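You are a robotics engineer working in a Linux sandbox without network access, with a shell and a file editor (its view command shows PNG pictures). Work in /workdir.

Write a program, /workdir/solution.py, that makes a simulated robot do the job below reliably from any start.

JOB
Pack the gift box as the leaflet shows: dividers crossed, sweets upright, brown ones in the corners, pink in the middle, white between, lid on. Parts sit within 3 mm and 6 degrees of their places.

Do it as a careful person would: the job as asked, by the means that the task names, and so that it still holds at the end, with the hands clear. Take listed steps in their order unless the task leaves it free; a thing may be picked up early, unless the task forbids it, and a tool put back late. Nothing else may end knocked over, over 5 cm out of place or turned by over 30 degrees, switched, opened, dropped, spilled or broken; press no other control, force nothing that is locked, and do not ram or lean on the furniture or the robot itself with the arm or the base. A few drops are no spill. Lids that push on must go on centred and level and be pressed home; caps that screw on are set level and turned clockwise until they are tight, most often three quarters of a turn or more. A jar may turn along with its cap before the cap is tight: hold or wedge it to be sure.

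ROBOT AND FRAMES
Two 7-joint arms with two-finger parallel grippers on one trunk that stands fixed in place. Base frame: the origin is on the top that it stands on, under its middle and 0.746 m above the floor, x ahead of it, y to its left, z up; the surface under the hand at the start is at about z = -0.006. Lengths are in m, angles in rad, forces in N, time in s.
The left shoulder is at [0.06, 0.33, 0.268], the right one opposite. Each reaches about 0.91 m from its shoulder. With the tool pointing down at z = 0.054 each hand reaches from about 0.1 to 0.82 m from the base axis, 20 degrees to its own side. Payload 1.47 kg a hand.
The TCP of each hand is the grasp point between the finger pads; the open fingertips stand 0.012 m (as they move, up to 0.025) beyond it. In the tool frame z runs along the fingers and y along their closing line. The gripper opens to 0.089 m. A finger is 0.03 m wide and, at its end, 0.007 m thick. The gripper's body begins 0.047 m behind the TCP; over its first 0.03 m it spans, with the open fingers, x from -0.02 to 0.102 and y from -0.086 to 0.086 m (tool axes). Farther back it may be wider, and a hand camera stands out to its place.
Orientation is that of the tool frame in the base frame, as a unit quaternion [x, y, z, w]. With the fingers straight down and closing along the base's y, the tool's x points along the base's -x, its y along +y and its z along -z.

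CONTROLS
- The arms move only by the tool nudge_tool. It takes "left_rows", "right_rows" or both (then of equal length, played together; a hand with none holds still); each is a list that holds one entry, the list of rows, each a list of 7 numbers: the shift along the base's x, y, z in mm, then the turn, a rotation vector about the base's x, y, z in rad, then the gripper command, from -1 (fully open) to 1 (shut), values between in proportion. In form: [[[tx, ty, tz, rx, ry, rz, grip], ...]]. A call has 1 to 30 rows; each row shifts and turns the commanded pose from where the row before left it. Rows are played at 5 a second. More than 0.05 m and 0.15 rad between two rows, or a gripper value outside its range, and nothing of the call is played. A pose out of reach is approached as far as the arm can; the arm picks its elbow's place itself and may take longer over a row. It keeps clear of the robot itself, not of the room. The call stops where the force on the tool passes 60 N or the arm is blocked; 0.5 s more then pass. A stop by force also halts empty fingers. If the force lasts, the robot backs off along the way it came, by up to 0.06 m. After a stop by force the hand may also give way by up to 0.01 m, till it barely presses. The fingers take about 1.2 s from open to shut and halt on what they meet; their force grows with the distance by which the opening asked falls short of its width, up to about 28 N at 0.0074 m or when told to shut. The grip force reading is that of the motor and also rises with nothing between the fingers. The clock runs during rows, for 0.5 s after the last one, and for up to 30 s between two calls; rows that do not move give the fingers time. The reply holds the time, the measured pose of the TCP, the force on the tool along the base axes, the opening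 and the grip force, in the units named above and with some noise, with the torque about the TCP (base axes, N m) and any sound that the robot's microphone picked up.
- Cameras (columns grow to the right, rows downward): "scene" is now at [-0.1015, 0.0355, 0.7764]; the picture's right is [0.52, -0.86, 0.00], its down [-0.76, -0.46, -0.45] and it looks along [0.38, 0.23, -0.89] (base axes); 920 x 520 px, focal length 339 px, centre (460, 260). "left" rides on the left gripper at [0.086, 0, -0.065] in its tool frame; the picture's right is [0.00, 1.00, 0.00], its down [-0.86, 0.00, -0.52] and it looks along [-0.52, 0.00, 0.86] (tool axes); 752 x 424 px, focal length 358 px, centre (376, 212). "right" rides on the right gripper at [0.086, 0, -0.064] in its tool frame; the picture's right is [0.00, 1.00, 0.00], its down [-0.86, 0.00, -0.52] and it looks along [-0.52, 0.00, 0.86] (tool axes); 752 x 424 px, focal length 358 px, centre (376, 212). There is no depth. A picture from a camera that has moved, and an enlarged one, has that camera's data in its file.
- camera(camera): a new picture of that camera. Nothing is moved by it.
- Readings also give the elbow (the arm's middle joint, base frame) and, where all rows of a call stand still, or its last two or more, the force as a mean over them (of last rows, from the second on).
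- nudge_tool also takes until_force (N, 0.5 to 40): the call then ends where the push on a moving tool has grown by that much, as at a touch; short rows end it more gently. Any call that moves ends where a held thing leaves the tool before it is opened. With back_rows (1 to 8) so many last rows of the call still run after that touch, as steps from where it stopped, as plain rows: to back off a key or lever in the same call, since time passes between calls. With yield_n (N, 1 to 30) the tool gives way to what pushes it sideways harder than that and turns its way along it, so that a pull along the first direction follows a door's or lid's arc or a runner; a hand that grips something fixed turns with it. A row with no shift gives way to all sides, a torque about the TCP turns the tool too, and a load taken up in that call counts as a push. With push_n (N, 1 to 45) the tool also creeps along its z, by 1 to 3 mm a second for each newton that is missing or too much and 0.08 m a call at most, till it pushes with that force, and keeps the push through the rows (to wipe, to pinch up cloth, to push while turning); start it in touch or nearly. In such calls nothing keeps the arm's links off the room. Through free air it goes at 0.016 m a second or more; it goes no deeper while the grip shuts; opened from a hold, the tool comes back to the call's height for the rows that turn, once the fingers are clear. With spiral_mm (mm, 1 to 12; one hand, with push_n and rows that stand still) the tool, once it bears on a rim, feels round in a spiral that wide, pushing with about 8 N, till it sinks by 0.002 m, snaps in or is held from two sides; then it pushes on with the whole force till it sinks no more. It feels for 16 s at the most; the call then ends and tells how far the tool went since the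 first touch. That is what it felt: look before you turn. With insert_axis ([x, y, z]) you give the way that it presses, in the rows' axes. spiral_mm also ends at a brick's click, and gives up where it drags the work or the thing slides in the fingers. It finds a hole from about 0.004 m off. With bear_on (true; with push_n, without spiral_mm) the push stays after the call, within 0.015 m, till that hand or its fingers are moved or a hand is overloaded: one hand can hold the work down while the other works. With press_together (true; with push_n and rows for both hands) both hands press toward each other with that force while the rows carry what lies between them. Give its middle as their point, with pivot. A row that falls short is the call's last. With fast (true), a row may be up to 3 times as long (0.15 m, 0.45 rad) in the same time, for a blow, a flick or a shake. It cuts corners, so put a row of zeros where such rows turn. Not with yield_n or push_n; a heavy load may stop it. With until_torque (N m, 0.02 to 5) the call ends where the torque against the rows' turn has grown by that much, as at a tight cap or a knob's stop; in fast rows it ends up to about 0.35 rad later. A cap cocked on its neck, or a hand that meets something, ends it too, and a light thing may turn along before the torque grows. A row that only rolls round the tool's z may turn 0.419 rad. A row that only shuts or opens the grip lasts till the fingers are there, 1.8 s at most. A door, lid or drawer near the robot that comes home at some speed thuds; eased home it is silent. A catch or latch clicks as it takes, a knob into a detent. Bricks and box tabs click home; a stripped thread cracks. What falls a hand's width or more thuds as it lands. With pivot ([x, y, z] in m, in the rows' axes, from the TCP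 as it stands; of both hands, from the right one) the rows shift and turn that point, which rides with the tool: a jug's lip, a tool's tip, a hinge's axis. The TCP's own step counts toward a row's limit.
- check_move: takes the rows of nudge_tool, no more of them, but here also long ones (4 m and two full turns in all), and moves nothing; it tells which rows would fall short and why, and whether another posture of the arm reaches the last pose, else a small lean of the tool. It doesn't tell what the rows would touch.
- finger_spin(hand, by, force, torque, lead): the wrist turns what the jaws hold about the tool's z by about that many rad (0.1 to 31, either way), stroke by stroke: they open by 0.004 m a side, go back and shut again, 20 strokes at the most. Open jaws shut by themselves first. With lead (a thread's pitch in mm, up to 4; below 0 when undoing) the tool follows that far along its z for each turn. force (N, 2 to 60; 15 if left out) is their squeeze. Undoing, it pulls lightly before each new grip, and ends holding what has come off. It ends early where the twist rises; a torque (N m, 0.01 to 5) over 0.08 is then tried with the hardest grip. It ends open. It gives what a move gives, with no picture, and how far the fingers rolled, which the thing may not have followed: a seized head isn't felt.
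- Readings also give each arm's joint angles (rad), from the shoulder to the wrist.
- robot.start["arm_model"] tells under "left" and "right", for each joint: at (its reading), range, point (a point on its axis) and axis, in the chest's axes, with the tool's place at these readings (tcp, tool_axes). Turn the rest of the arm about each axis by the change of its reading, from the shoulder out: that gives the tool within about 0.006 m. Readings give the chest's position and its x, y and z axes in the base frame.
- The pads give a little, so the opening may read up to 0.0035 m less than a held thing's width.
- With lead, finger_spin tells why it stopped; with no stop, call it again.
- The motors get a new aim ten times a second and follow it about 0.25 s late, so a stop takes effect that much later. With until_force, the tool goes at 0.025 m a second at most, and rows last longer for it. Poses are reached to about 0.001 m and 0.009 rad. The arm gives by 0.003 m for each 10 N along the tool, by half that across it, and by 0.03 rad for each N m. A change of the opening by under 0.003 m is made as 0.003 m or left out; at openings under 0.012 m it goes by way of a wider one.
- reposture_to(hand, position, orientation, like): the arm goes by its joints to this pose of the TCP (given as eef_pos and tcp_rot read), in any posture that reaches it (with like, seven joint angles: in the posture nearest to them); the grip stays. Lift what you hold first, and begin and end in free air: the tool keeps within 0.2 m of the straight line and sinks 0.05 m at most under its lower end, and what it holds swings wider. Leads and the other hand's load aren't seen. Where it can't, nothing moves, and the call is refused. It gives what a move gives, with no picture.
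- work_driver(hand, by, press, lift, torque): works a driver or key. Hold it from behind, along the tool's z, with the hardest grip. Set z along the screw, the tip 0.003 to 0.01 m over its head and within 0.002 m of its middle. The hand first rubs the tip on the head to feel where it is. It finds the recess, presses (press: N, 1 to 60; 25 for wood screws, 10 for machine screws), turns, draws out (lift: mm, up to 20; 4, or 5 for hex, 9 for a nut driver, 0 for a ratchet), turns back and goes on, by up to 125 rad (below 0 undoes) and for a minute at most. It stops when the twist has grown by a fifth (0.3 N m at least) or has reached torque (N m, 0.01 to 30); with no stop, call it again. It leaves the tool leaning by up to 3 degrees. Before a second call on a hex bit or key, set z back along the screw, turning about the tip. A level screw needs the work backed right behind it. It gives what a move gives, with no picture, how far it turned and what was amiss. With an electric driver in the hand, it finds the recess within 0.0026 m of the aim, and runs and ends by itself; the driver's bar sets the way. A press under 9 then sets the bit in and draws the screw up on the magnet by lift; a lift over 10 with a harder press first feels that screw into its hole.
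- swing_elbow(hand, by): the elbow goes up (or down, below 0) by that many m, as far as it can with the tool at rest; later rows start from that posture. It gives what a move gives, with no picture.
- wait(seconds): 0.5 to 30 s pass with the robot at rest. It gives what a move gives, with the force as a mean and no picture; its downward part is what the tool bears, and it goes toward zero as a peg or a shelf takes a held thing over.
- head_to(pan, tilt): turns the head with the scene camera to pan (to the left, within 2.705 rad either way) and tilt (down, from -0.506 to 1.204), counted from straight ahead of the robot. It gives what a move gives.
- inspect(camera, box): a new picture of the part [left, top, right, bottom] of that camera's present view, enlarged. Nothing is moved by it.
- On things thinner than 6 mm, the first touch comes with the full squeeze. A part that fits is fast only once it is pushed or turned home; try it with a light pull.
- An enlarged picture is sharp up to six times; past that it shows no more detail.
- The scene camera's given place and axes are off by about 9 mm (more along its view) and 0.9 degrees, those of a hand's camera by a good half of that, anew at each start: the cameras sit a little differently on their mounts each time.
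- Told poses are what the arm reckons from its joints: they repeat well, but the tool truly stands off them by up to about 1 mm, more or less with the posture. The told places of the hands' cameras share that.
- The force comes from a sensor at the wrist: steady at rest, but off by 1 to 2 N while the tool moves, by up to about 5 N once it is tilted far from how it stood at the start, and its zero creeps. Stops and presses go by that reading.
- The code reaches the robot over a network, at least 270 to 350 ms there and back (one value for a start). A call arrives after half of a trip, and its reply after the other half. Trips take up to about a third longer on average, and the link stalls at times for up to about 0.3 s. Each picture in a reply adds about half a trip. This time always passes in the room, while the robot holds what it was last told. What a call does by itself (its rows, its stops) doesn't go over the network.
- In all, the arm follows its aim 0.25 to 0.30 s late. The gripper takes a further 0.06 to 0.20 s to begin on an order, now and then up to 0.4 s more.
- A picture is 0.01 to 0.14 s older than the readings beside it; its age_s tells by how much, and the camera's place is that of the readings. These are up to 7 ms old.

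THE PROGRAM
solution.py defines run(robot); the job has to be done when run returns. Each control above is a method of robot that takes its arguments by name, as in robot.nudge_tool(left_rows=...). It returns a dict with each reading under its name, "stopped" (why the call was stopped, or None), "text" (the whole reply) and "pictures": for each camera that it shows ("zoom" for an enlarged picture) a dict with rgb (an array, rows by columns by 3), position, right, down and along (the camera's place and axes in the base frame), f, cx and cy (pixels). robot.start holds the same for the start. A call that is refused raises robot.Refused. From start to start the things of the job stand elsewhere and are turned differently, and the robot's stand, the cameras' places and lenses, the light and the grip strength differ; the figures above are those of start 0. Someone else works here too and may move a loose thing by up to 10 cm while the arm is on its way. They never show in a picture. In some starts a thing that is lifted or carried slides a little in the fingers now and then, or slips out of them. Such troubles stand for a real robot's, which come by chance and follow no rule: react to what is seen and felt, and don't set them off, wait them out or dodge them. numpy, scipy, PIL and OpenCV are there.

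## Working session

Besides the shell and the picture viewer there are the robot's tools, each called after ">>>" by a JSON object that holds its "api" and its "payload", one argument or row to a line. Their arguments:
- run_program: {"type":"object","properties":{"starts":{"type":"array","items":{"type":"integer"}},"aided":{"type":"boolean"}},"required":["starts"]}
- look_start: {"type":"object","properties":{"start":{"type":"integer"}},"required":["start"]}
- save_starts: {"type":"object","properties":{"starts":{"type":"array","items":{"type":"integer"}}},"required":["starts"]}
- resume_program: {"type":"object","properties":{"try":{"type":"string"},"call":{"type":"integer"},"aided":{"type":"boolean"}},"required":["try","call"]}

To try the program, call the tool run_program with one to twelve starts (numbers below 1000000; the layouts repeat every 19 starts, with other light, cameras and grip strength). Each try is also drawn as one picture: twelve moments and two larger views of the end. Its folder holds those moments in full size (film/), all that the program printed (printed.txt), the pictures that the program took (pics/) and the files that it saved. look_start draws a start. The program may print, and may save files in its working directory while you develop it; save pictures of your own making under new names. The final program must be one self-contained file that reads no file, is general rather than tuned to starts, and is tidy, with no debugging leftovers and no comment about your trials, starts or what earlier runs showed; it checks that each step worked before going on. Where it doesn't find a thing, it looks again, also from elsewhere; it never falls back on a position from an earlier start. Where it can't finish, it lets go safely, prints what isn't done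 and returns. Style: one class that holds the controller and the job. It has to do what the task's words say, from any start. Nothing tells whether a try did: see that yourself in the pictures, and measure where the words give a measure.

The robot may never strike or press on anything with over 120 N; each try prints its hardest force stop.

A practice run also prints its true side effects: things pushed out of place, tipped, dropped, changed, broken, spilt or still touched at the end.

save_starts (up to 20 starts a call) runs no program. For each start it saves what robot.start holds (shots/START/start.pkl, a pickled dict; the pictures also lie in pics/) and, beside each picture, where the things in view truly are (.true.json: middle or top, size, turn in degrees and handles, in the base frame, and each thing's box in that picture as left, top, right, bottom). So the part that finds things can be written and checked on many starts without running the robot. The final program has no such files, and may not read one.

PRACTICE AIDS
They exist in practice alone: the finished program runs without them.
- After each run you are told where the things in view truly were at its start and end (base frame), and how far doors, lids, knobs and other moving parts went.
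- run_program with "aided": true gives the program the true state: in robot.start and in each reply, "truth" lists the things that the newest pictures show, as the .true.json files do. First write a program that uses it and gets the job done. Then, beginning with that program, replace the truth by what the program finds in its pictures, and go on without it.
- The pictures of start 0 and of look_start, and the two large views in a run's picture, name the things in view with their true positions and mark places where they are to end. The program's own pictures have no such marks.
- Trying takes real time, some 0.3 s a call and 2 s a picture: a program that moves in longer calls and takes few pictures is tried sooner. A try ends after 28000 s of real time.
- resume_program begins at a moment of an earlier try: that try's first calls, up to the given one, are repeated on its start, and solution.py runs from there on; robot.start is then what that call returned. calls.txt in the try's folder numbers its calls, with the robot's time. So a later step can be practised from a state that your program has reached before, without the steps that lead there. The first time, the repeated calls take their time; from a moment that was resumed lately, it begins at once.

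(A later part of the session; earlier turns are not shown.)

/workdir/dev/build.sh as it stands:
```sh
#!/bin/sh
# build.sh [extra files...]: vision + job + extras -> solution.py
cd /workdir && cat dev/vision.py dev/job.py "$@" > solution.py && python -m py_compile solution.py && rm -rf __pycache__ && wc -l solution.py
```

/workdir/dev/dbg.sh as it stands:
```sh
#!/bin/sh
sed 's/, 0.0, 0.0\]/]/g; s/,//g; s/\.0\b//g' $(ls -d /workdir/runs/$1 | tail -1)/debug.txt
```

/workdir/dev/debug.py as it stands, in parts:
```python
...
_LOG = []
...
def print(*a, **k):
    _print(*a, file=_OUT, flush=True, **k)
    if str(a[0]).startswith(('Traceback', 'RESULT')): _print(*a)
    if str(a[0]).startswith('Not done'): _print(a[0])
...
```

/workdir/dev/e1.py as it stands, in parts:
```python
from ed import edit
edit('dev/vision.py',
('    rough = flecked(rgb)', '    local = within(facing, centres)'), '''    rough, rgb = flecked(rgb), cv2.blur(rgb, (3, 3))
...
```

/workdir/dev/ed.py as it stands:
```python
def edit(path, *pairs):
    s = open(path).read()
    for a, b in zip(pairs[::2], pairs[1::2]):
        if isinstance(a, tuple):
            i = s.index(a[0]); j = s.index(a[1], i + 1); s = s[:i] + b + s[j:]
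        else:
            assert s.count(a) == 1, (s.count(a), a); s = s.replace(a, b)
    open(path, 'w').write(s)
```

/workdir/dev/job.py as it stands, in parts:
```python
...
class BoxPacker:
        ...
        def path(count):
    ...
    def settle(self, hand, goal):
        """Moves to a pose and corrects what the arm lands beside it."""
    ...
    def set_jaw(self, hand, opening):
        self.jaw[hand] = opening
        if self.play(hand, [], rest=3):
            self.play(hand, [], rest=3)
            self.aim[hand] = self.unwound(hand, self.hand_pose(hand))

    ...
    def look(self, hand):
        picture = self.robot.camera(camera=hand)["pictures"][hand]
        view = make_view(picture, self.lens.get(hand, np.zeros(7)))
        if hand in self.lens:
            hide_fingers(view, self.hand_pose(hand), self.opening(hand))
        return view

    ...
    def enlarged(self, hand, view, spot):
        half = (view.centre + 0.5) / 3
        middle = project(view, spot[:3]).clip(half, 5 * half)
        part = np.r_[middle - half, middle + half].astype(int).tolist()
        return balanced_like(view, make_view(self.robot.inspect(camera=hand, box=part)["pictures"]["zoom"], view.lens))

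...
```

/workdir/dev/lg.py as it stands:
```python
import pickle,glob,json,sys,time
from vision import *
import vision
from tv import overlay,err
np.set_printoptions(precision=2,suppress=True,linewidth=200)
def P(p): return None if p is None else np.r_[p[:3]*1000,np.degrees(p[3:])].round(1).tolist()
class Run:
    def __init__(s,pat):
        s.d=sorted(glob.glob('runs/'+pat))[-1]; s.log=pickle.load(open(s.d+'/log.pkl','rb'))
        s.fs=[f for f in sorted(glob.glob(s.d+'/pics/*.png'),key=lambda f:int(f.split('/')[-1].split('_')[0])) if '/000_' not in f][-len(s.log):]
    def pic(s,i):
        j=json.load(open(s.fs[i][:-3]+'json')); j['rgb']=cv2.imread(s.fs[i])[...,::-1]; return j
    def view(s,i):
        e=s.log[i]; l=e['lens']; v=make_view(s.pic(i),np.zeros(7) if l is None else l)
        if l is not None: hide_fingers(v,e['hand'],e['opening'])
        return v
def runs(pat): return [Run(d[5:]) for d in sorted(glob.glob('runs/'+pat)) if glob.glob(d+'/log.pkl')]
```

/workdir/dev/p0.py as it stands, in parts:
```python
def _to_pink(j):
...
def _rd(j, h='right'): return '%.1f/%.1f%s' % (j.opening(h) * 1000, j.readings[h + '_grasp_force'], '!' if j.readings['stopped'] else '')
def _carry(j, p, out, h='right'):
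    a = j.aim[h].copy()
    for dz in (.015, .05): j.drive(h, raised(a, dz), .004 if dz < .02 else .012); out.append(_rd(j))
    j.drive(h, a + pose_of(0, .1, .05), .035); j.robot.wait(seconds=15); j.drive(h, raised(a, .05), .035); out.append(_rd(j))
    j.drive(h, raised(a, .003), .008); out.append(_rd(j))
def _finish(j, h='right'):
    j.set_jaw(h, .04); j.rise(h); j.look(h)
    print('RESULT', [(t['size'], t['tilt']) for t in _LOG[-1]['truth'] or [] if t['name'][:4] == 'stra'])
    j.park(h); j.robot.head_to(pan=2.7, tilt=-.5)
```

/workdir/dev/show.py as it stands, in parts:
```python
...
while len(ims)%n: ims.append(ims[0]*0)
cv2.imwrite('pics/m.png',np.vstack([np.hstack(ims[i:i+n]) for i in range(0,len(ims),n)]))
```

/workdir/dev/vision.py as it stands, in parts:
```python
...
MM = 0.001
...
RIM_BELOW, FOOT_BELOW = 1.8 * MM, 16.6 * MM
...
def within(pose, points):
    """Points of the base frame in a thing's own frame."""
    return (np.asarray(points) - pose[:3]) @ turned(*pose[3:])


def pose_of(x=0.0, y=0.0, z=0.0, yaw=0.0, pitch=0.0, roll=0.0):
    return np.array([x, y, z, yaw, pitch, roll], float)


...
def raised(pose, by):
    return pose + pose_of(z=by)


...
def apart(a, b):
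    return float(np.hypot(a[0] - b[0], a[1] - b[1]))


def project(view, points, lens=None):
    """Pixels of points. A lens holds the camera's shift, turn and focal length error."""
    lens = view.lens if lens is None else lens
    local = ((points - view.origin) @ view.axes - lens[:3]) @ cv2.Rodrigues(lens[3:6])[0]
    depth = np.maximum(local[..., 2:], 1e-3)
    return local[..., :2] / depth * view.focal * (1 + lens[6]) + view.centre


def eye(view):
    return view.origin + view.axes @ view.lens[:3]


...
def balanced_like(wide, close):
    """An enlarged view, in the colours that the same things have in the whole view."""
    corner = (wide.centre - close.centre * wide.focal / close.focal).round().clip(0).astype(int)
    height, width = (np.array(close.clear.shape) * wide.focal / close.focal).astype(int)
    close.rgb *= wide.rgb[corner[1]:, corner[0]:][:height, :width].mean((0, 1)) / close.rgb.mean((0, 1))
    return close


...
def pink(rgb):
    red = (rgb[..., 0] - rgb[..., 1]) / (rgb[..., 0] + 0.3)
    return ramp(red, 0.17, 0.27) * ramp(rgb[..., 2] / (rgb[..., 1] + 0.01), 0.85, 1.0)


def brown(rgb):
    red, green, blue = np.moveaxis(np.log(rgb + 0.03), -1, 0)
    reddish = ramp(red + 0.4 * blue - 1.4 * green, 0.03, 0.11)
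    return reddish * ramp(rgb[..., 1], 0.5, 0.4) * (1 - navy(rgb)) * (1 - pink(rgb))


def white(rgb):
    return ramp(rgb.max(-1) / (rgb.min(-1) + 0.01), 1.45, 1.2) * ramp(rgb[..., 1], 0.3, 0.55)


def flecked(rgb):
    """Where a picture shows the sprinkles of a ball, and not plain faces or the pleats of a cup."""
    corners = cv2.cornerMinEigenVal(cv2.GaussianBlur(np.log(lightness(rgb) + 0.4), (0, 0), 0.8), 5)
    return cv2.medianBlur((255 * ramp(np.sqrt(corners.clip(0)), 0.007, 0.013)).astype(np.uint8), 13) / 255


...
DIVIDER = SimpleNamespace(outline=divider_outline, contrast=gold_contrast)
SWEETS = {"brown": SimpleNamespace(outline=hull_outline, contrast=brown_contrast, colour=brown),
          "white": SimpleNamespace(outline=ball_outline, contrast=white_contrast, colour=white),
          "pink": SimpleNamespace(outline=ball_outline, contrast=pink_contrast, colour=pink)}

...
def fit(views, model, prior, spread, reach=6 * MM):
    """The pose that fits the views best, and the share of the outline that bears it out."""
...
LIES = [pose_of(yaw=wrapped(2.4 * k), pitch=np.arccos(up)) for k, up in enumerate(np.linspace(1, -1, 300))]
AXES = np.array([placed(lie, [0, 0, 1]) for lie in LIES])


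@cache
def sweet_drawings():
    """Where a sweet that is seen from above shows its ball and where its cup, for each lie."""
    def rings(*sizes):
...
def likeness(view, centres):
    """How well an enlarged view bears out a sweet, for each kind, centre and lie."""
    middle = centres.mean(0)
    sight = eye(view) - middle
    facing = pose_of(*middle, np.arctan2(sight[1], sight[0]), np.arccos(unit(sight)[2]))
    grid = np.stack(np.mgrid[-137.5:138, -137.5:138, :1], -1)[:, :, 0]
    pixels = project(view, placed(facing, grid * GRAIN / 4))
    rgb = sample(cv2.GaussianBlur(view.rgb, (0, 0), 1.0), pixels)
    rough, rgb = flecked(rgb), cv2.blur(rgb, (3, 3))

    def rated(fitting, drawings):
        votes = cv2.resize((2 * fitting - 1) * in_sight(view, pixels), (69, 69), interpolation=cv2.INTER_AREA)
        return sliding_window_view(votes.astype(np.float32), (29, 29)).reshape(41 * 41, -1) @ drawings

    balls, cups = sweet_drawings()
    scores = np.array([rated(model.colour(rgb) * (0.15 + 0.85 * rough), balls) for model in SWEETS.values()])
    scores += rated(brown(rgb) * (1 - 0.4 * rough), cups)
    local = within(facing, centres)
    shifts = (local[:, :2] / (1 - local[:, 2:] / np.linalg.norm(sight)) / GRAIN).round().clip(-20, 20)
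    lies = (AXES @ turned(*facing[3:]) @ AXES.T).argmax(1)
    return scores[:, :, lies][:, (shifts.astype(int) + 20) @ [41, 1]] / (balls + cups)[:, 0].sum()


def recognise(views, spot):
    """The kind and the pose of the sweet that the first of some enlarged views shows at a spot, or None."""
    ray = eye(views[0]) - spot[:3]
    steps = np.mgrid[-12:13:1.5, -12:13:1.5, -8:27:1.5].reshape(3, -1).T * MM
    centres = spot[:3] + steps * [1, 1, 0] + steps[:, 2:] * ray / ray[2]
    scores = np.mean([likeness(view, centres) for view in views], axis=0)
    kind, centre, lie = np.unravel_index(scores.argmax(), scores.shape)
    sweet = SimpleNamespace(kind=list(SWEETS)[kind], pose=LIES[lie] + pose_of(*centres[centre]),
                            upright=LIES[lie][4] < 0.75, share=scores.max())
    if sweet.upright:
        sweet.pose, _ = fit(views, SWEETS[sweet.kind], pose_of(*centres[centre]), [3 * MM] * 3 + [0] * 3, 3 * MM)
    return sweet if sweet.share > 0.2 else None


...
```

```bash
cd /workdir; for r in 016 017 018 ; do for d in $(ls -d runs/${r}_* | head -5); do echo "$(basename $d) $(grep -h '^T ' $d/debug.txt) $(cat $d/printed.txt | grep -h RESULT | tr '\n' ' ' | cut -c1-420)"; done; done;  for r in 021 022 023 024 025 026 027 028 029 030 031 032 043; do for d in $(ls -d runs/${r}_* | head -3); do echo "$(basename $d) $(grep -h '^T ' $d/debug.txt) $(cat $d/printed.txt | grep -h RESULT | tr '\n' ' ' | cut -c1-200)"; done; done
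```

```text
016_start13 T floor 0.4 [-0.1, 0.3, 0.2] [455.8, -321.3, -2.3, -17.2, 0.0, 0.0]
T 0.016 28.7 29.2/1.1 29.2/1.0 29.2/1.0 | 29.2/1.3 29.2/1.3 29.2/1.0 | 33.6/1.1! 29.2/0.1 29.2/0.6 | 28.3/0.0! 28.8/0.0 28.8/0.6 |
T 0.017 28 27.6/0.1 27.6/0.1 27.6/0.1 | 28.1/0.2 28.1/1.0 28.1/0.4 | 28.1/0.8 28.1/0.6 28.1/0.6 | 28.8/1.8 28.8/0.6 28.8/1.0 |
T 0.015 28.5 29.2/1.8 29.2/1.3 29.2/1.1 | 29.7/2.8 29.7/3.1 29.7/2.3 | 29.9/3.2 29.9/3.2 29.9/3.0 | 29.9/2.8 29.9/2.5 29.9/3.0 | 
016_start18 T floor -0.61 [-0.3, -0.2, 0.4] [312.3, -279.5, 2.2, -17.2, 0.0, 0.0]
T 0.016 28.7 29.2/0.6 29.2/1.1 29.2/0.9 | 28.8/0.7 28.8/1.1 28.8/0.9 | 29.2/0.5 29.2/1.5 29.2/1.4 | 29.2/0.4 29.2/0.7 29.2/0.5 |
T 0.017 28 28.8/0.6 28.8/1.3 28.8/0.8 | 28.1/1.0 28.1/1.0 28.1/1.0 | 28.1/3.4 28.1/3.0 28.1/3.7 | 28.4/1.4 28.4/2.1 28.4/1.3 |
T 0.015 28.5 28.8/1.8 28.8/1.7 28.8/1.1 | 28.4/2.6 28.4/2.8 28.4/3.4 | 29.2/1.6 29.2/1.9 29.2/2.3 | 28.8/2.6 28.8/3.3 28.8/2.8 | 
016_start22 T floor -0.59 [-0.1, -0.1, 0.2] [447.5, -306.6, 1.7, -17.2, 0.0, 0.0]
T 0.016 28.7 34.8/1.4! 28.9/0.0 28.9/0.2 | 28.9/0.0 28.9/0.0 28.9/0.0 | 28.9/0.0 28.9/0.0 28.9/0.0 | 28.9/0.0 28.9/0.1 28.9/0.0 |
T 0.017 28 28.3/0.6 27.9/0.1 27.9/0.1 | 28.3/0.7 27.9/0.1 27.9/0.0 | 28.3/1.0 28.9/1.4 28.9/0.8 | 27.9/0.8 27.9/0.4 27.9/0.8 |
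T 0.015 28.5 38.4/0.1! 28.3/0.1 27.9/0.1 | 28.3/0.9 28.3/0.2 28.3/0.0 | 28.3/0.7 28.3/0.0 28.3/0.1 | 28.9/0.7 28.9/0.5 28.9/0.7 | 
016_start28 T floor -0.35 [0.3, -0.1, 0.5] [343.9, -295.5, -3.6, -17.2, 0.0, 0.0]
T 0.016 28.7 30.1/1.6 30.1/1.4 30.1/1.8 | 29.5/2.4 29.5/1.6 29.5/1.9 | 29.5/1.5 29.5/1.7 29.5/1.9 | 29.5/1.1 29.5/0.5 29.5/0.7 |
T 0.017 28 35.3/1.0! 27.6/0.1! 27.6/0.0 | 28.8/2.8 28.8/2.6 28.8/2.4 | 28.8/2.2 28.8/2.7 28.8/2.4 | 28.5/1.9 28.5/2.8 28.5/2.1 |
T 0.015 28.5 30.1/2.9 30.1/2.9 28.5/0.1! | 27.6/21.0 29.5/1.9! 29.5/2.0 | 29.5/2.6 29.5/3.1 29.5/2.5 | 30.1/3.5 30.1/3.6 30.1/3.1 | 
016_start3 T floor 0.34 [0.1, 0.1, 0.1] [447.3, -307.1, 0.8, -17.2, 0.0, 0.0]
T 0.016 28.7 28.8/2.4 28.8/2.9 28.8/3.0 | 29.7/1.9 29.7/1.8 29.7/1.4 | 29.1/1.0 29.1/1.5 29.1/1.4 | 30.3/1.0! 28.8/0.0 28.8/0.1 |
T 0.017 28 27.9/0.0 27.9/0.0 27.9/0.0 | 27.9/0.0 27.9/0.0 27.9/0.0 | 27.9/0.1 27.9/0.0 27.9/0.0 | 28.5/0.9 28.5/1.4 28.5/1.1 |
T 0.015 28.5 29.1/1.4 29.1/0.8 29.1/0.5 | 32.1/0.6! 28.8/0.6 28.8/0.5 | 28.8/0.1 28.8/0.3 28.8/0.0 | 28.8/0.3 28.8/0.1 28.8/0.3 | 
017_start13 T (15, 28.7) 29.7/1.1z1.6 ^29.2/1.0 29.2/0.7 | 29.7/1.8z5.6 ^28.8/1.4 28.8/1.7 | 28.3/14.5z2.3 ^28.3/0.3 28.3/0.1 | 29.7/1.5z2.4 ^29.2/0.7 29.2/0.4 |
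T (15, 28) 29.2/1.6z4.7 ^28.3/1.4 28.3/1.4 | 29.2/1.8z5.9 ^28.3/1.3 28.3/0.9 | 29.2/3.3z6.0 ^29.7/0.7! 28.1/0.1 |
T (15, 27.3)  
017_start22 T (15, 28.7) 29.6/0.7z1.4 ^29.6/1.1 29.6/1.1 | 29.3/1.3z1.8 ^29.3/1.5 29.3/1.8 | 29.3/0.6z1.0 ^28.9/0.1 28.9/0.0 | 29.3/1.4z-0.1 ^29.3/1.4 29.3/1.2 |
T (15, 28) 29.3/2.5z2.3 ^29.3/2.2 29.3/1.9 | 28.9/1.9z2.6 ^28.9/2.2 28.9/2.3 | 28.3/1.0z1.5 ^28.3/1.6 28.3/1.5 | 29.3/1.4z2.0 ^29.3/1.3 29.3/1.3 |
T (15, 27.3) 28.3/3.5z4.9 ^28.3/3.1 28.3/2.9 | 28.3/3.1z3.5 ^28.3/3.3 28.3/3.0 | 27.9/2.1z2.7 ^27.9/2.5 27.9/1.6 | 28.3/2.8z3.1 ^28.3/2.2 28.3/2.4 | 
017_start28 T (15, 28.7) 29.5/1.1z4.3 ^29.5/0.6 29.5/0.7 | 29.1/1.8z5.6 ^29.1/1.9 29.1/0.9 | 29.5/1.8z2.7 ^29.5/0.6 29.5/1.3 | 29.1/1.8z4.8 ^28.8/1.5 28.8/0.4 |
T (15, 28) 29.1/2.8z9.0 ^28.8/2.1 28.8/2.1 | 28.8/2.3z10.2 ^28.5/1.3 28.5/1.6 | 29.1/2.1z7.3 ^28.8/1.1 28.8/1.1 | 28.8/2.8z6.8 ^28.5/1.4 28.5/2.0 |
T (15, 27.3) 28.5/2.2z10.5 ^27.9/1.7 27.9/1.1 | 28.5/2.0z10.5 ^27.9/1.8 27.9/1.7 | 27.9/1.5z11.2 ^27.6/1.6 27.6/1.6 | 28.8/2.5z7.8 ^28.5/2.0 28.5/1.3 | 
017_start3 T (15, 28.7) 30.0/3.2z-0.3 ^29.7/1.0 29.7/1.6 | 29.7/2.2z5.7 ^28.8/1.0 28.8/1.1 | 24.3/10.5z0.5 ^28.5/0.2 28.5/0.1 | 28.5/0.1z-0.5 ^28.5/0.1 28.5/0.1 |
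T (15, 28) 28.5/0.1z-0.1 ^28.5/0.1 28.5/0.0 | 28.5/0.2z-0.3 ^28.5/0.0 28.5/0.0 | 28.5/0.0z-0.2 ^28.5/0.0 28.5/0.0 | 28.5/0.4z-0.4 ^28.5/0.2 28.5/0.1 |
T (15, 27.3) 27.9/1.5z2.7 ^27.6/1.0 27.6/1.1 | 27.9/2.4z2.8 ^27.3/0.0 27.3/0.0 | 
017_start33 T (15, 28.7) 29.1/0.8z0.8 ^29.1/1.0 29.1/0.7 | 28.8/1.2z1.3 ^28.8/1.7 28.8/1.3 | 29.1/1.0z1.7 ^29.1/1.1 29.1/0.8 | 29.1/0.8z1.2 ^29.1/0.5 29.1/0.5 |
T (15, 28) 28.5/0.4z1.5 ^28.5/0.9 28.5/1.0 | 28.8/1.8z0.4 ^28.8/1.6 28.8/1.6 | 28.5/0.4z0.4 ^28.8/0.3 28.8/0.3 | 28.2/0.9z1.0 ^28.2/0.7 28.2/0.4 |
T (15, 27.3) 27.2/1.0z1.8 ^27.2/0.7 27.2/0.2 | 27.5/0.1z1.9 ^27.2/0.1 27.2/0.0 | 27.5/0.7z1.8 ^27.2/0.0 27.2/0.0 | 27.5/1.3z1.0 ^27.2/0.1 27.2/0.1 | 
018_start37  
021_start22 T 28 w27.9/4.2 o29.3/5.6 o28.9/4.2 ... o27.9/4.4 o28.3/3.9 t28.3/5.6 a28.3/5.5 
021_start3 T 28 w27.3/2.8 o27.9/4.8 o28.5/5.3 ... o27.6/4.2 o27.6/2.1 t27.9/3.9 a27.6/3.3 
021_start33 T 0 w26.2/0.1! KICK 26.2/0.1! ... w26.2/0.1! KICK 26.2/0.1! 
022_start22 T 49 s28.3/6.1 s28.3/4.9 s28.3/5.7 ... s28.3/6.0 s28.3/4.9 s27.9/5.3 s28.3/4.0 
022_start37 T 25 s27.7/3.1 s27.1/3.4 s26.7/2.3 ... s26.4/2.2 s26.4/2.2 s26.7/2.0! KICK 26.7/2.0! 
022_start41 T 19 s27.8/3.1 s27.8/3.1 s27.8/2.7 ... s27.4/3.4 s27.4/3.0 s34.0/0.7! KICK 34.0/0.7! 
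023_start22 T 12 a29.6/5.5 a28.9/5.6 a29.3/5.8 a29.3/5.6 b29.3/3.3 b29.3/2.5 b29.6/3.4 b28.9/3.3 c29.6/2.0 c28.9/1.4 c29.6/1.5 c28.9/1.4 c38.4/0.4! KICK 38.4/0.4! 
023_start3 T 4 a27.6/4.1 a27.6/2.8 a27.3/3.0 a27.9/3.6 b30.3/1.2! KICK 30.3/1.2! 
023_start33 T 0 a33.3/1.4! KICK 33.3/1.4! 
024_start33 T [(9, 44, 28.5)]
T 2 a29.1/3.3 a29.1/1.5 a28.8/0.1! KICK 28.8/0.1! 
024_start47 T [(9, 44, 28.5)]
T 0 a35.2/0.5! KICK 35.2/0.5! 
025_start33  RESULT 0.008 0.0304 stopped in row 1 (right hand): the force on the tool changed by as much as was asked; the commanded pose now lies on the row's line, as far along as the tool got RESULT 0.016 0.030
026_start33  RESULT (0, 14.5, 0, 0, [26]) 29.1/0.6![0.2, 0.0, 0.1] 26.2/0.0[0.2, 0.0, 0.0] 
027_start33  RESULT (-20, 14.5, 0, 0, [26]) 29.1/0.9![0.1, -0.3, -0.2] 26.2/0.0[0.1, -0.2, -0.3] 
028_start33  RESULT (-40, 14.5, 0, 0, [26]) 28.8/0.6![0.2, 0.3, -0.1] 25.9/0.1[0.2, 0.4, -0.1] 
029_start33  RESULT (-60, 14.5, 0, 0, [26]) 25.9/0.1![0.0, 0.1, 0.1] 25.9/0.0[0.0, 0.1, -0.1] 
030_start33  RESULT (-80, 14.5, 0, 0, [26]) 29.1/0.4![0.4, -0.1, -0.2] 26.2/0.1[0.3, -0.2, -0.1] 
031_start33  RESULT (-100, 14.5, 0, 0, [26]) 26.2/0.1![0.0, 0.1, 0.2] 26.2/0.0[0.1, 0.0, 0.2] 
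032_start33  RESULT (-20, 14.5, 0, 0, [27.8]) 27.5/0.1! 27.5/0.0 
043_start14  RESULT 29.7/1.3 29.6/2.0 29.4/3.5 29.1/5.9 RESULT 0 a0.0/15.7 
043_start33  RESULT 29.2/2.4 28.5/2.4 27.9/2.4 27.6/3.3 25.9/2.0 25.7/2.8 25.5/3.4 24.9/5.1 RESULT 0 a0.0/22.1 
043_start47  RESULT 30.7/0.1 30.0/0.4 29.5/1.3 29.5/1.2 28.8/1.9 28.3/3.1 27.7/4.9 RESULT 0 a0.0/19.0 grep: runs/018_start37/debug.txt: No such file or directory
```

```bash
cd /workdir && cat > dev/p1.py <<'E'
def _main(j):
    h = 'right'; plan = _to_pink(j); p = plan.thing; out = []
    j.settle(h, raised(p, .005 - FOOT_BELOW))
    j.set_jaw(h, .025); out.append(_rd(j))
    _carry(j, p, out); print('RESULT', *out); _finish(j)
E
python - <<'E'
import sys; sys.path.insert(0,'dev')
from ed import edit
edit('dev/p0.py',"""; j.look(h)
    print('RESULT', [(t['size'], t['tilt']) for t in _LOG[-1]['truth'] or [] if t['name'][:4] == 'stra'])""","""; j.enlarged(h, j.look(h), raised(j.aim[h], -.055))
    print('SIZE', [(t['size'], t['tilt']) for t in _LOG[-2]['truth'] or [] if t['name'][:4] == 'stra'])""")
E
dev/build.sh dev/debug.py dev/p0.py dev/p1.py; python -c "print([n for n in range(95,240) if n%19 in (1,3,9,13,14,18)])"
```

```text
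1539 solution.py
[96, 98, 104, 108, 109, 113, 115, 117, 123, 127, 128, 132, 134, 136, 142, 146, 147, 151, 153, 155, 161, 165, 166, 170, 172, 174, 180, 184, 185, 189, 191, 193, 199, 203, 204, 208, 210, 212, 218, 222, 223, 227, 229, 231, 237]
```

>>> {"api": "run_program", "payload": {
  "starts": [33,47,37,14,28,70,96,98,104,108,109,113],
  "aided": true
}}

```text
start 33: the program ran to its end; ended at 114 s after 47 calls; force stops 0; side effects: sweet strawberry1 broken; picture: runs/063_start33/film.png
truly, at the start (base frame, m): 
truly, at the end (base frame, m): coconut sweet middle [0.367, -0.265, 0.012], turned 91.0 degrees; strawberry sweet middle [0.342, -0.324, 0.012], turned 138.0 degrees; spiked wheel middle [0.24, -0.994, 0.0], turned -27.0 degrees
RESULT 25.3/0.0 25.3/0.0 25.3/0.1 25.3/0.1 25.3/0.0

start 47: the program ran to its end; ended at 131 s after 54 calls; force stops 0; side effects: none; picture: runs/063_start47/film.png
truly, at the start (base frame, m): 
truly, at the end (base frame, m): 
RESULT trouble calibrate ['right'] call 15 something is in the box
RESULT 27.6/6.4 27.2/6.0 27.2/6.2 27.2/6.1 27.2/5.0

start 37: the program ran to its end; ended at 116 s after 47 calls; force stops 0; side effects: none; picture: runs/063_start37/film.png
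truly, at the start (base frame, m): 
truly, at the end (base frame, m): 
RESULT 27.1/3.8 27.1/3.6 27.1/4.4 27.1/4.3 27.1/3.9

start 14: the program ran to its end; ended at 114 s after 47 calls; force stops 0; side effects: none; picture: runs/063_start14/film.png
truly, at the start (base frame, m): 
truly, at the end (base frame, m): gift box middle [0.34, -0.009, 0.013], turned -95.0 degrees; coconut sweet middle [0.392, -0.206, 0.012], turned 44.0 degrees; coconut sweet middle [0.367, -0.265, 0.012], turned 91.0 degrees; strawberry sweet middle [0.341, -0.325, 0.012], turned 135.0 degrees; spiked wheel middle [0.24, -0.994, 0.0], turned -27.0 degrees
RESULT 30.0/10.3 30.0/10.5 30.0/11.1 30.0/10.7 30.0/9.7

start 28: the program ran to its end; ended at 113 s after 45 calls; force stops 0; side effects: none; picture: runs/063_start28/film.png
truly, at the start (base frame, m): 
truly, at the end (base frame, m): 
RESULT 30.1/10.3 30.1/11.3 30.1/10.9 30.1/10.9 30.1/11.1

start 70: the program ran to its end; ended at 117 s after 46 calls; force stops 0; side effects: none; picture: runs/063_start70/film.png
truly, at the start (base frame, m): 
truly, at the end (base frame, m): gift box middle [0.386, -0.035, 0.015], turned 97.0 degrees; chocolate sweet middle [0.375, -0.202, 0.015], turned -66.0 degrees; coconut sweet middle [0.384, -0.266, 0.015], turned -19.0 degrees; coconut sweet middle [0.392, -0.329, 0.015], turned 28.0 degrees; coconut sweet middle [0.439, -0.194, 0.015], turned 75.0 degrees; coconut sweet middle [0.447, -0.257, 0.015], turned 122.0 degrees; strawberry sweet middle [0.433, -0.301, 0.015], turned 167.0 degrees
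RESULT 28.8/8.2 28.8/7.6 28.8/8.1 28.8/7.1 28.8/7.5

start 96: the program ran to its end; ended at 118 s after 50 calls; force stops 0; side effects: none; picture: runs/063_start96/film.png
truly, at the start (base frame, m): 
truly, at the end (base frame, m): 
RESULT 29.5/12.8 29.5/12.1 29.5/12.2 29.5/12.4 29.5/12.8

start 98: the program ran to its end; ended at 112 s after 45 calls; force stops 0; side effects: none; picture: runs/063_start98/film.png
truly, at the start (base frame, m): 
truly, at the end (base frame, m): 
RESULT 29.1/9.2 29.1/9.4 29.1/9.1 29.1/9.3 29.1/9.5

start 104: the program ran to its end; ended at 120 s after 46 calls; force stops 0; side effects: none; picture: runs/063_start104/film.png
truly, at the start (base frame, m): 
truly, at the end (base frame, m): 
RESULT 27.5/4.7 27.2/4.5 27.2/4.3 27.2/4.3 27.2/4.6

start 108: the program ran to its end; ended at 115 s after 47 calls; force stops 0; side effects: none; picture: runs/063_start108/film.png
truly, at the start (base frame, m): 
truly, at the end (base frame, m): 
RESULT 28.9/10.0 28.9/9.6 28.9/9.8 28.9/9.5 28.9/9.7

start 109: the program ran to its end; ended at 112 s after 46 calls; force stops 0; side effects: none; picture: runs/063_start109/film.png
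truly, at the start (base frame, m): 
truly, at the end (base frame, m): coconut sweet middle [0.283, -0.299, 0.012], turned -3.0 degrees; coconut sweet middle [0.367, -0.265, 0.012], turned 91.0 degrees; strawberry sweet middle [0.342, -0.324, 0.012], turned 136.0 degrees; spiked wheel middle [0.24, -0.994, 0.0], turned -27.0 degrees
RESULT 29.6/11.0 29.6/10.8 29.6/11.2 29.6/10.8 29.6/10.8

start 113: the program ran to its end; ended at 111 s after 44 calls; force stops 0; side effects: none; picture: runs/063_start113/film.png
truly, at the start (base frame, m): 
truly, at the end (base frame, m): 
RESULT 29.7/9.6 29.7/9.2 29.7/9.3 29.7/10.1 29.7/9.6
```

```bash
cd /workdir; grep -h SIZE runs/063*/debug.txt | tr '\n' ' '; python - <<'E'
import glob,cv2,numpy as np
ims=[]
for s in (33,47,37,104,70,96):
    fs=sorted(glob.glob('runs/063_start%d/pics/*.png'%s),key=lambda f:int(f.split('/')[-1].split('_')[0]))
    im=cv2.imread(fs[-1]); h,w=im.shape[:2]; im=cv2.resize(im[h//2-150:h//2+150,w//2-150:w//2+150],(360,360)); cv2.putText(im,str(s),(4,20),0,.7,(0,255,255),2); ims.append(im)
cv2.imwrite('pics/m.png',np.vstack([np.hstack(ims[:3]),np.hstack(ims[3:])]))
E
dev/dbg.sh 063_start47 | head -12
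```

```text
SIZE [] SIZE [] SIZE [] SIZE [] SIZE [] SIZE [] SIZE [] SIZE [] SIZE [] SIZE [] SIZE [] SIZE []    look 0 call 8 scene sightings
>> calibrate ['right'] call 8 t 18.2
   look 1 call 11 right calibrate
   look 2 call 13 right calibrate
   touch call 15 [0.1 0.6 16.8] [0.1 -0.1 0.3] [0.03 -0.03 -0.01]
RESULT trouble calibrate ['right'] call 15 something is in the box
>> calibrate ['right'] call 15 t 38.2
   look 3 call 18 right calibrate
   look 4 call 20 right calibrate
   look 5 call 24 right calibrate
    lens [-2.7 -3 7.1 0.4 -0.2 -0.2] -0.0018 [210.8 40.7 -6.2 15.5] True
   look 6 call 29 scene sightings
```

View /workdir/pics/m.png

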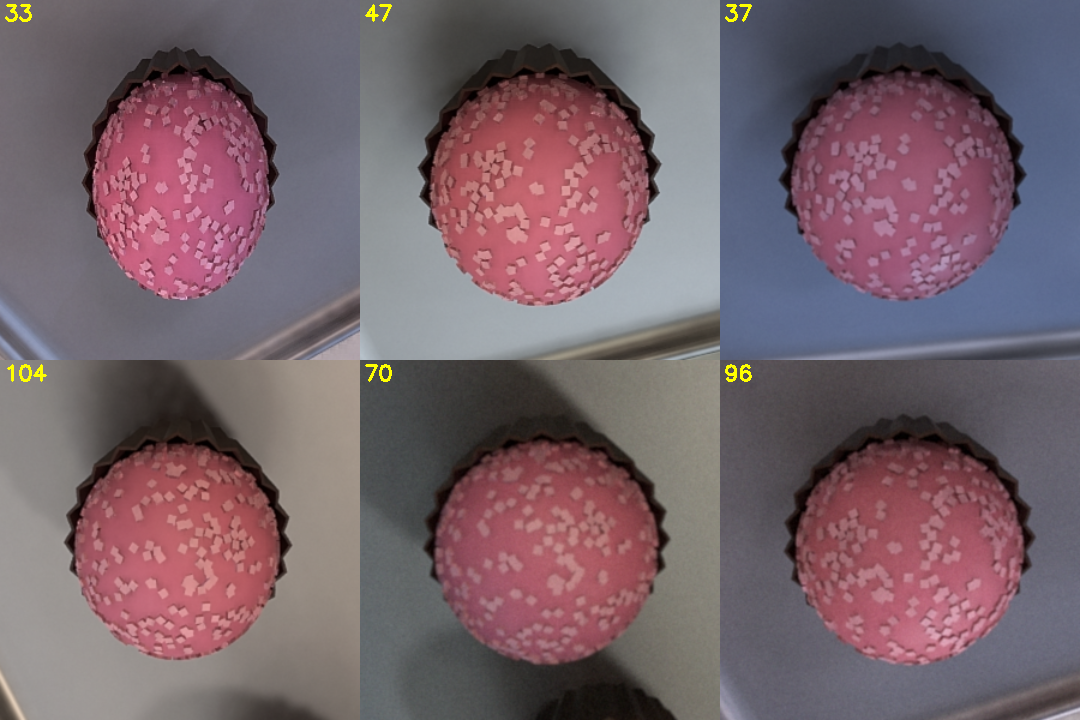

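```bash
cd /workdir && cat > dev/mkset.py <<'E'
# collects (wide, zoom, wide, zoom) quadruples with truth -> dev/set.pkl
from lg import *
K=dict(cho='brown',coc='white',str='pink'); S=[]
for r in sum((runs(p) for p in sys.argv[1:]),[]):
    L=r.log; i=0
    while i+3<len(L):
        z=[L[i+k].get('zoom', k%2==1) and L[i+k]['cam']!='scene' for k in range(4)]
        if z==[False,True,False,True] and L[i]['cam']!='scene' and L[i].get('zoom') is not True:
            T=[t for k in range(4) for t in L[i+k]['truth'] or [] if t['name'].endswith('sweet')]
            v=r.view(i+1); mid=np.array(v.clear.shape[::-1])/2
            t=min(T,key=lambda t:np.linalg.norm(project(v,np.array(t['centre']))-mid),default=None)
            d=v.axes@np.r_[(mid-v.centre)/v.focal,1]; zz=L[i]['table']+.0209
            g=least_squares(lambda p:project(v,np.r_[p,zz])-mid,L[i]['hand'][:2]).x; g=pose_of(*g,zz)
            if t and apart(t['centre'],g)>.026: t=None
            if T: S.append(dict(run=r.d[5:],i=i,spot=g,kind=t and K[t['name'][:3]],tilt=t and t['tilt'],c=t and np.array(t['centre']),inbox=abs(within(L[i]['box'],g[:3])[:2]).max()<.075))
            i+=4
        else: i+=1
pickle.dump(S,open('dev/set.pkl','wb')); print(len(S),Counter((s['kind'],s['tilt'] and s['tilt']>5,bool(s['inbox'])) for s in S))
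E
python dev/mkset.py '05[6-9]_*' '06[01]_*'; nproc
cat > dev/tr.py <<'E'
from lg import *
from multiprocessing import Pool
cv2.setNumThreads(0)
S=pickle.load(open('dev/set.pkl','rb')); R={}
def views(s):
    r=R.setdefault(s['run'],None) or Run(s['run']); R[s['run']]=r; i=s['i']
    return [balanced_like(r.view(i+k),r.view(i+k+1)) for k in (0,2)]
def one(n):
    s=S[n]; return recognise(views(s),s['spot'])
if __name__=='__main__':
    O=Pool(4).map(one,range(len(S))); E=[];bad=0
    for n,(s,o) in enumerate(zip(S,O)):
        if s['kind'] is None:
            if o: print(n,s['run'][2:],s['i'],'FALSE',o.kind,round(o.share,2))
            continue
        t=o and np.degrees(o.pose[4]); e=o and (o.pose[:3]-s['c'])*1000
        if o is None or o.kind!=s['kind'] or abs(t-s['tilt'])>20 or np.hypot(*e[:2])>2.5 or abs(e[2]-1.2)>3:
            bad+=1; print(n,s['run'][2:],s['i'],'box'*int(s['inbox']),s['kind'],s['tilt'],'>',o and '%s %d %s %.2f'%(o.kind,t,e.round(),o.share))
        else: E.append(np.r_[e,o.share])
    E=np.array(E); print(bad,'bad of',len(S),E.mean(0),E.std(0),np.sort(E[:,3])[:5])
E
OMP_NUM_THREADS=1 OPENBLAS_NUM_THREADS=1 python dev/tr.py
```

```text
184 Counter({('brown', 0, True): 36, ('brown', 0, False): 35, ('white', 0, False): 32, ('white', 0, True): 15, ('white', True, False): 14, ('pink', 0, False): 12, ('brown', True, True): 10, ('pink', 0, True): 10, ('brown', True, False): 7, ('pink', True, False): 5, (None, None, True): 4, ('white', True, True): 2, ('pink', True, True): 2})
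2
4 6_start28 16  white 73 > white 71 [-2.  1.  2.] 0.61
6 6_start28 24  white 73 > white 64 [3. 1. 0.] 0.66
12 7_start32 12  brown 150 > brown 144 [ 1. -1. -3.] 0.71
13 7_start32 16  white 73 > white 62 [-2. -1.  2.] 0.70
34 9_start22 28  white 73 > white 67 [ 3.  1. -1.] 0.67
42 0_start28 32 box brown 103 > brown 100 [-2. -3.  2.] 0.42
53 0_start28 109  white 73 > white 60 [-1.  2.  6.] 0.52
60 0_start28 157  white 73 > white 60 [-2.  2.  2.] 0.63
86 1_start16 121 box brown 0 > brown 43 [-1. -0.  1.] 0.64
118 1_start4 69 box pink 0 > pink 56 [1. 2. 0.] 0.61
130 1_start5 94 box brown 0 > brown 46 [-0. -0. -2.] 0.76
132 1_start52 68 box brown 0 > brown 46 [ 1. -1.  3.] 0.73
146 1_start70 36 box pink 147 > brown 146 [ 0. -1.  2.] 0.46
147 1_start70 42 box pink 149 > brown 146 [-0. -1.  3.] 0.49
151 1_start70 60  pink 1 > pink 0 [ 1.  1. -2.] 0.26
157 1_start70 92  pink 1 > None
164 1_start70 135 box white 0 > white 44 [1. 0. 2.] 0.32
170 1_start70 188 box brown 0 > brown 52 [ 1. -1.  1.] 0.76
18 bad of 184 [-0.12 -0.04  1.85  0.6 ] [0.56 0.58 1.03 0.12] [0.29 0.29 0.32 0.32 0.35]
```

```bash
cd /workdir && cat > dev/tr2.py <<'E'
from tr import *
def two(n):
    s=S[n]; V=views(s); spot=s['spot']
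    ray = eye(V[0]) - spot[:3]
    steps = np.mgrid[-12:13:1.5, -12:13:1.5, -8:27:1.5].reshape(3, -1).T * MM
    centres = spot[:3] + steps * [1, 1, 0] + steps[:, 2:] * ray / ray[2]
    sc = np.mean([likeness(view, centres) for view in V], axis=0)
    return sc.max(1)
if __name__=='__main__':
    O=Pool(2).map(two,range(len(S))); T=np.degrees([l[4] for l in LIES]); pickle.dump(O,open('/tmp/O.pkl','wb'))
    for lo,hi in ((15,62),(15,68),(25,68)):
        D=[(o[:,T<lo].max()-o[:,T>hi].max(),s['tilt']>5,n) for n,(s,o) in enumerate(zip(S,O)) if s['kind']]
        print(lo,hi,'upright worst',['%.3f#%d'%(d,n) for d,t,n in sorted(D) if not t][:7],'tilted worst',['%.3f#%d'%(d,n) for d,t,n in sorted(D)[::-1] if t][:5])
E
OMP_NUM_THREADS=1 OPENBLAS_NUM_THREADS=1 python dev/tr2.py
```

```text
15 62 upright worst ['0.005#130', '0.009#132', '0.013#157', '0.013#170', '0.018#153', '0.019#118', '0.020#152'] tilted worst ['0.204#25', '-0.130#160', '-0.164#44', '-0.234#4', '-0.250#34']
15 68 upright worst ['0.042#157', '0.045#120', '0.047#153', '0.048#130', '0.050#132', '0.055#123', '0.057#122'] tilted worst ['0.224#25', '-0.122#160', '-0.143#44', '-0.207#34', '-0.234#4']
25 68 upright worst ['0.042#157', '0.045#120', '0.048#130', '0.050#132', '0.057#122', '0.060#123', '0.064#118'] tilted worst ['0.224#25', '-0.100#44', '-0.121#160', '-0.168#22', '-0.175#4']
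```

```bash
cd /workdir && cat > dev/tr3.py <<'E'
from tr import *
rows=[]
for n in map(int,sys.argv[1:]):
    s=S[n]; print(n,s['run'],s['kind'],s['tilt']); row=[]
    for v in views(s):
        c=project(v,s['c']).astype(int); rgb=cv2.getRectSubPix(v.rgb.astype(np.float32),(300,300),tuple(map(float,c))); rgb=cv2.resize(rgb,(150,150),interpolation=cv2.INTER_AREA)
        g=lambda m:np.dstack([m]*3)
        row+=[rgb[...,::-1]*.75,np.dstack([white(rgb),brown(rgb),pink(rgb)]),g(flecked(cv2.resize(rgb,(125,125),interpolation=cv2.INTER_AREA)))]
    rows.append(np.hstack([cv2.resize(x.astype(np.float32),(170,170)) for x in row]))
cv2.imwrite('pics/m.png',(np.vstack(rows).clip(0,1)*255).astype(np.uint8))
E
python dev/tr3.py 25 157 151 164 130
```

```text
25 058_start37 white 12
157 061_start70 pink 1
151 061_start70 pink 1
164 061_start70 white 0
130 061_start5 brown 0
```

View /workdir/pics/m.png

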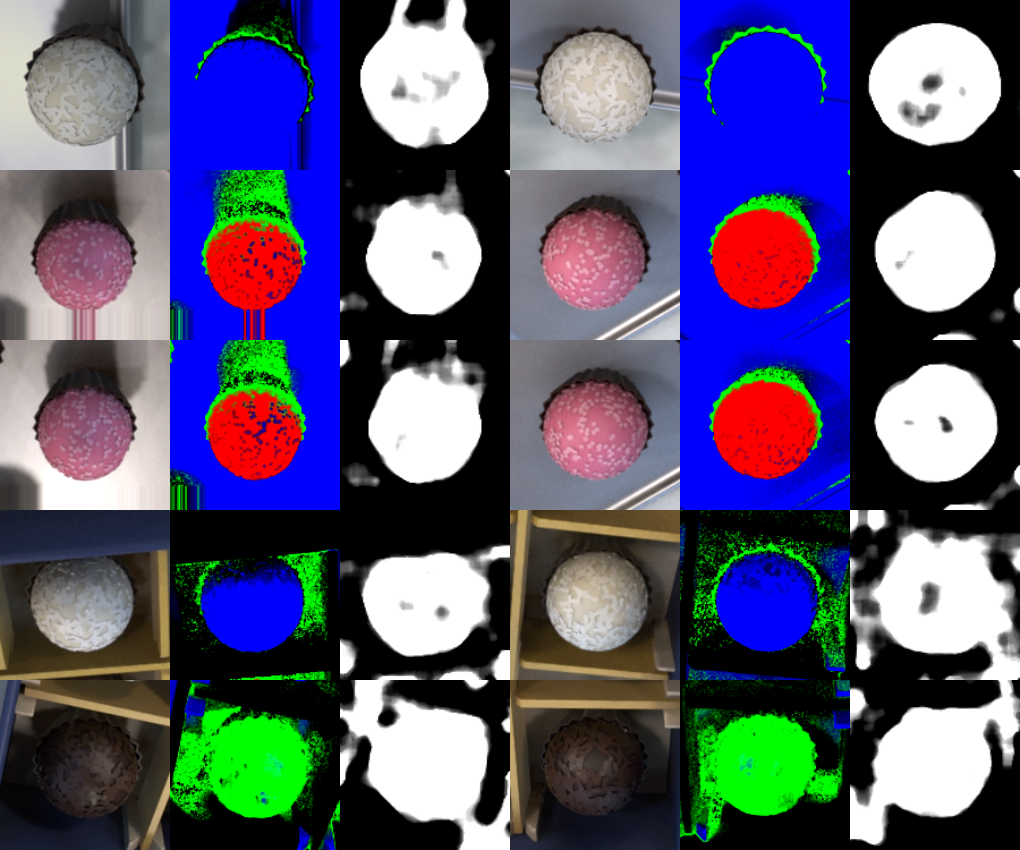

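```bash
cd /workdir && python - <<'E'
import sys; sys.path.insert(0,'dev')
from ed import edit
edit('dev/vision.py',
'colour=brown),','colour=brown, distinct=0.15),','colour=white),','colour=white, distinct=0.15),','colour=pink)}','colour=pink, distinct=0.9)}',
'''    scores = np.array([rated(model.colour(rgb) * (0.15 + 0.85 * rough), balls) for model in SWEETS.values()])
''','''    scores = np.array([rated(model.colour(rgb) * (rough + model.distinct * (1 - rough)), balls)
                       for model in SWEETS.values()])
''',
'''for lie in LIES])


@cache''','''for lie in LIES])
# A sweet does not stay half tipped unless it leans on something.
LIE_ODDS = np.array([0.04 if lie[4] < 0.26 else -0.12 * (lie[4] < 1.19) for lie in LIES])


@cache''',
'''for view in views], axis=0)
    kind,''','''for view in views], axis=0) + LIE_ODDS
    kind,''')
E
export OMP_NUM_THREADS=1 OPENBLAS_NUM_THREADS=1; python dev/tr.py
cat > dev/tb.py <<'E'
from tr import *
rng=np.random.default_rng(0)
D=[(n,s,views(s),[R[s['run']].view(s['i']+k) for k in (0,2)],R[s['run']].log[s['i']]['table']) for n,s in enumerate(S) if s['kind']=='brown' and s['tilt']==0 and s['inbox']]
def test(f,wide=False):
    for sh in (0,3,6):
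        E=[]
        for n,s,V,W,tb in D:
            for v in (W if wide else V):
                a=rng.uniform(0,6.3); p=pose_of(*(s['c'][:2]+sh*MM*np.array([np.cos(a),np.sin(a)])),tb+.0206)
                o,share=f(v,p); E.append((apart(o,s['c'])*1000,share,n))
        E=np.array(E); print(sh,'rms %.2f'%np.sqrt((E[:,0]**2).mean()),'share',np.percentile(E[:,1],[0,10,50]),' '.join('%.1f/%.2f#%d'%tuple(e) for e in E[np.argsort(-E[:,0])[:6]]))
if __name__=='__main__':
    f=lambda v,p:fit([v],SWEETS['brown'],p,[5*MM,5*MM,0,0,0,0])
    test(f); test(f,True)
E
python dev/tb.py
```

```text
4 6_start28 16  white 73 > white 71 [-2.  1.  2.] 0.61
12 7_start32 12  brown 150 > brown 144 [ 1. -1. -3.] 0.71
34 9_start22 28  white 73 > white 75 [ 2.  1. -2.] 0.62
42 0_start28 32 box brown 103 > brown 100 [-2. -3.  2.] 0.42
53 0_start28 109  white 73 > white 72 [-1.  2.  6.] 0.49
60 0_start28 157  white 73 > white 69 [-2.  2.  2.] 0.63
146 1_start70 36 box pink 147 > brown 146 [ 0. -1.  2.] 0.46
147 1_start70 42 box pink 149 > brown 146 [-0. -1.  3.] 0.49
151 1_start70 60  pink 1 > pink 0 [ 1.  1. -2.] 0.29
157 1_start70 92  pink 1 > None
10 bad of 184 [-0.13 -0.05  1.81  0.63] [0.57 0.53 1.03 0.12] [0.32 0.33 0.33 0.35 0.37]
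0 rms 1.43 share [0.57 0.65 0.77] 2.9/0.65#143 2.7/0.85#138 2.6/0.73#178 2.6/0.85#180 2.5/0.80#183 2.4/0.78#181
3 rms 1.77 share [0.5  0.65 0.75] 4.9/0.73#174 4.3/0.70#181 4.0/0.75#138 4.0/0.67#180 3.5/0.50#123 3.2/0.68#176
6 rms 3.24 share [0.35 0.55 0.73] 8.2/0.47#143 8.1/0.65#73 7.4/0.35#82 6.7/0.75#182 6.7/0.70#180 6.2/0.35#141
0 rms 1.78 share [0.5  0.55 0.71] 4.1/0.60#183 4.0/0.52#180 3.9/0.60#178 3.7/0.52#178 3.4/0.50#182 3.1/0.55#179
3 rms 1.98 share [0.42 0.57 0.72] 5.2/0.42#123 5.0/0.63#181 4.6/0.72#176 3.9/0.58#178 3.6/0.50#182 3.5/0.70#177
6 rms 2.34 share [0.33 0.57 0.72] 6.2/0.62#181 5.8/0.70#170 5.2/0.50#180 5.0/0.57#174 5.0/0.43#73 4.7/0.57#177
```

```bash
cd /workdir && cat > dev/tb2.py <<'E'
from tr import *
rows=[]
for n in map(int,sys.argv[1:]):
    s=S[n]; row=[]
    for v in views(s):
        c=project(v,s['c']).astype(int); rgb=cv2.getRectSubPix(v.rgb.astype(np.float32),(300,300),tuple(map(float,c)))
        b=cv2.GaussianBlur(rgb,(0,0),1.5); r,g,bl=np.moveaxis(np.log(b+.03),-1,0)
        G=lambda m:np.dstack([m]*3)
        row+=[(rgb[...,::-1].clip(0)*1.6)**.6,G(.4+2*np.minimum(r-g,r+.4*bl-1.4*g))]
    rows.append(np.hstack([cv2.resize(x.astype(np.float32),(190,190),interpolation=cv2.INTER_AREA) for x in row]))
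rows=[np.hstack(rows[i:i+2]) for i in range(0,len(rows),2)]
cv2.imwrite('pics/m.png',(np.vstack(rows).clip(0,1)*255).astype(np.uint8))
E
python dev/tb2.py 143 138 178 180 174 123 73 82
```

```text
(no output)
```

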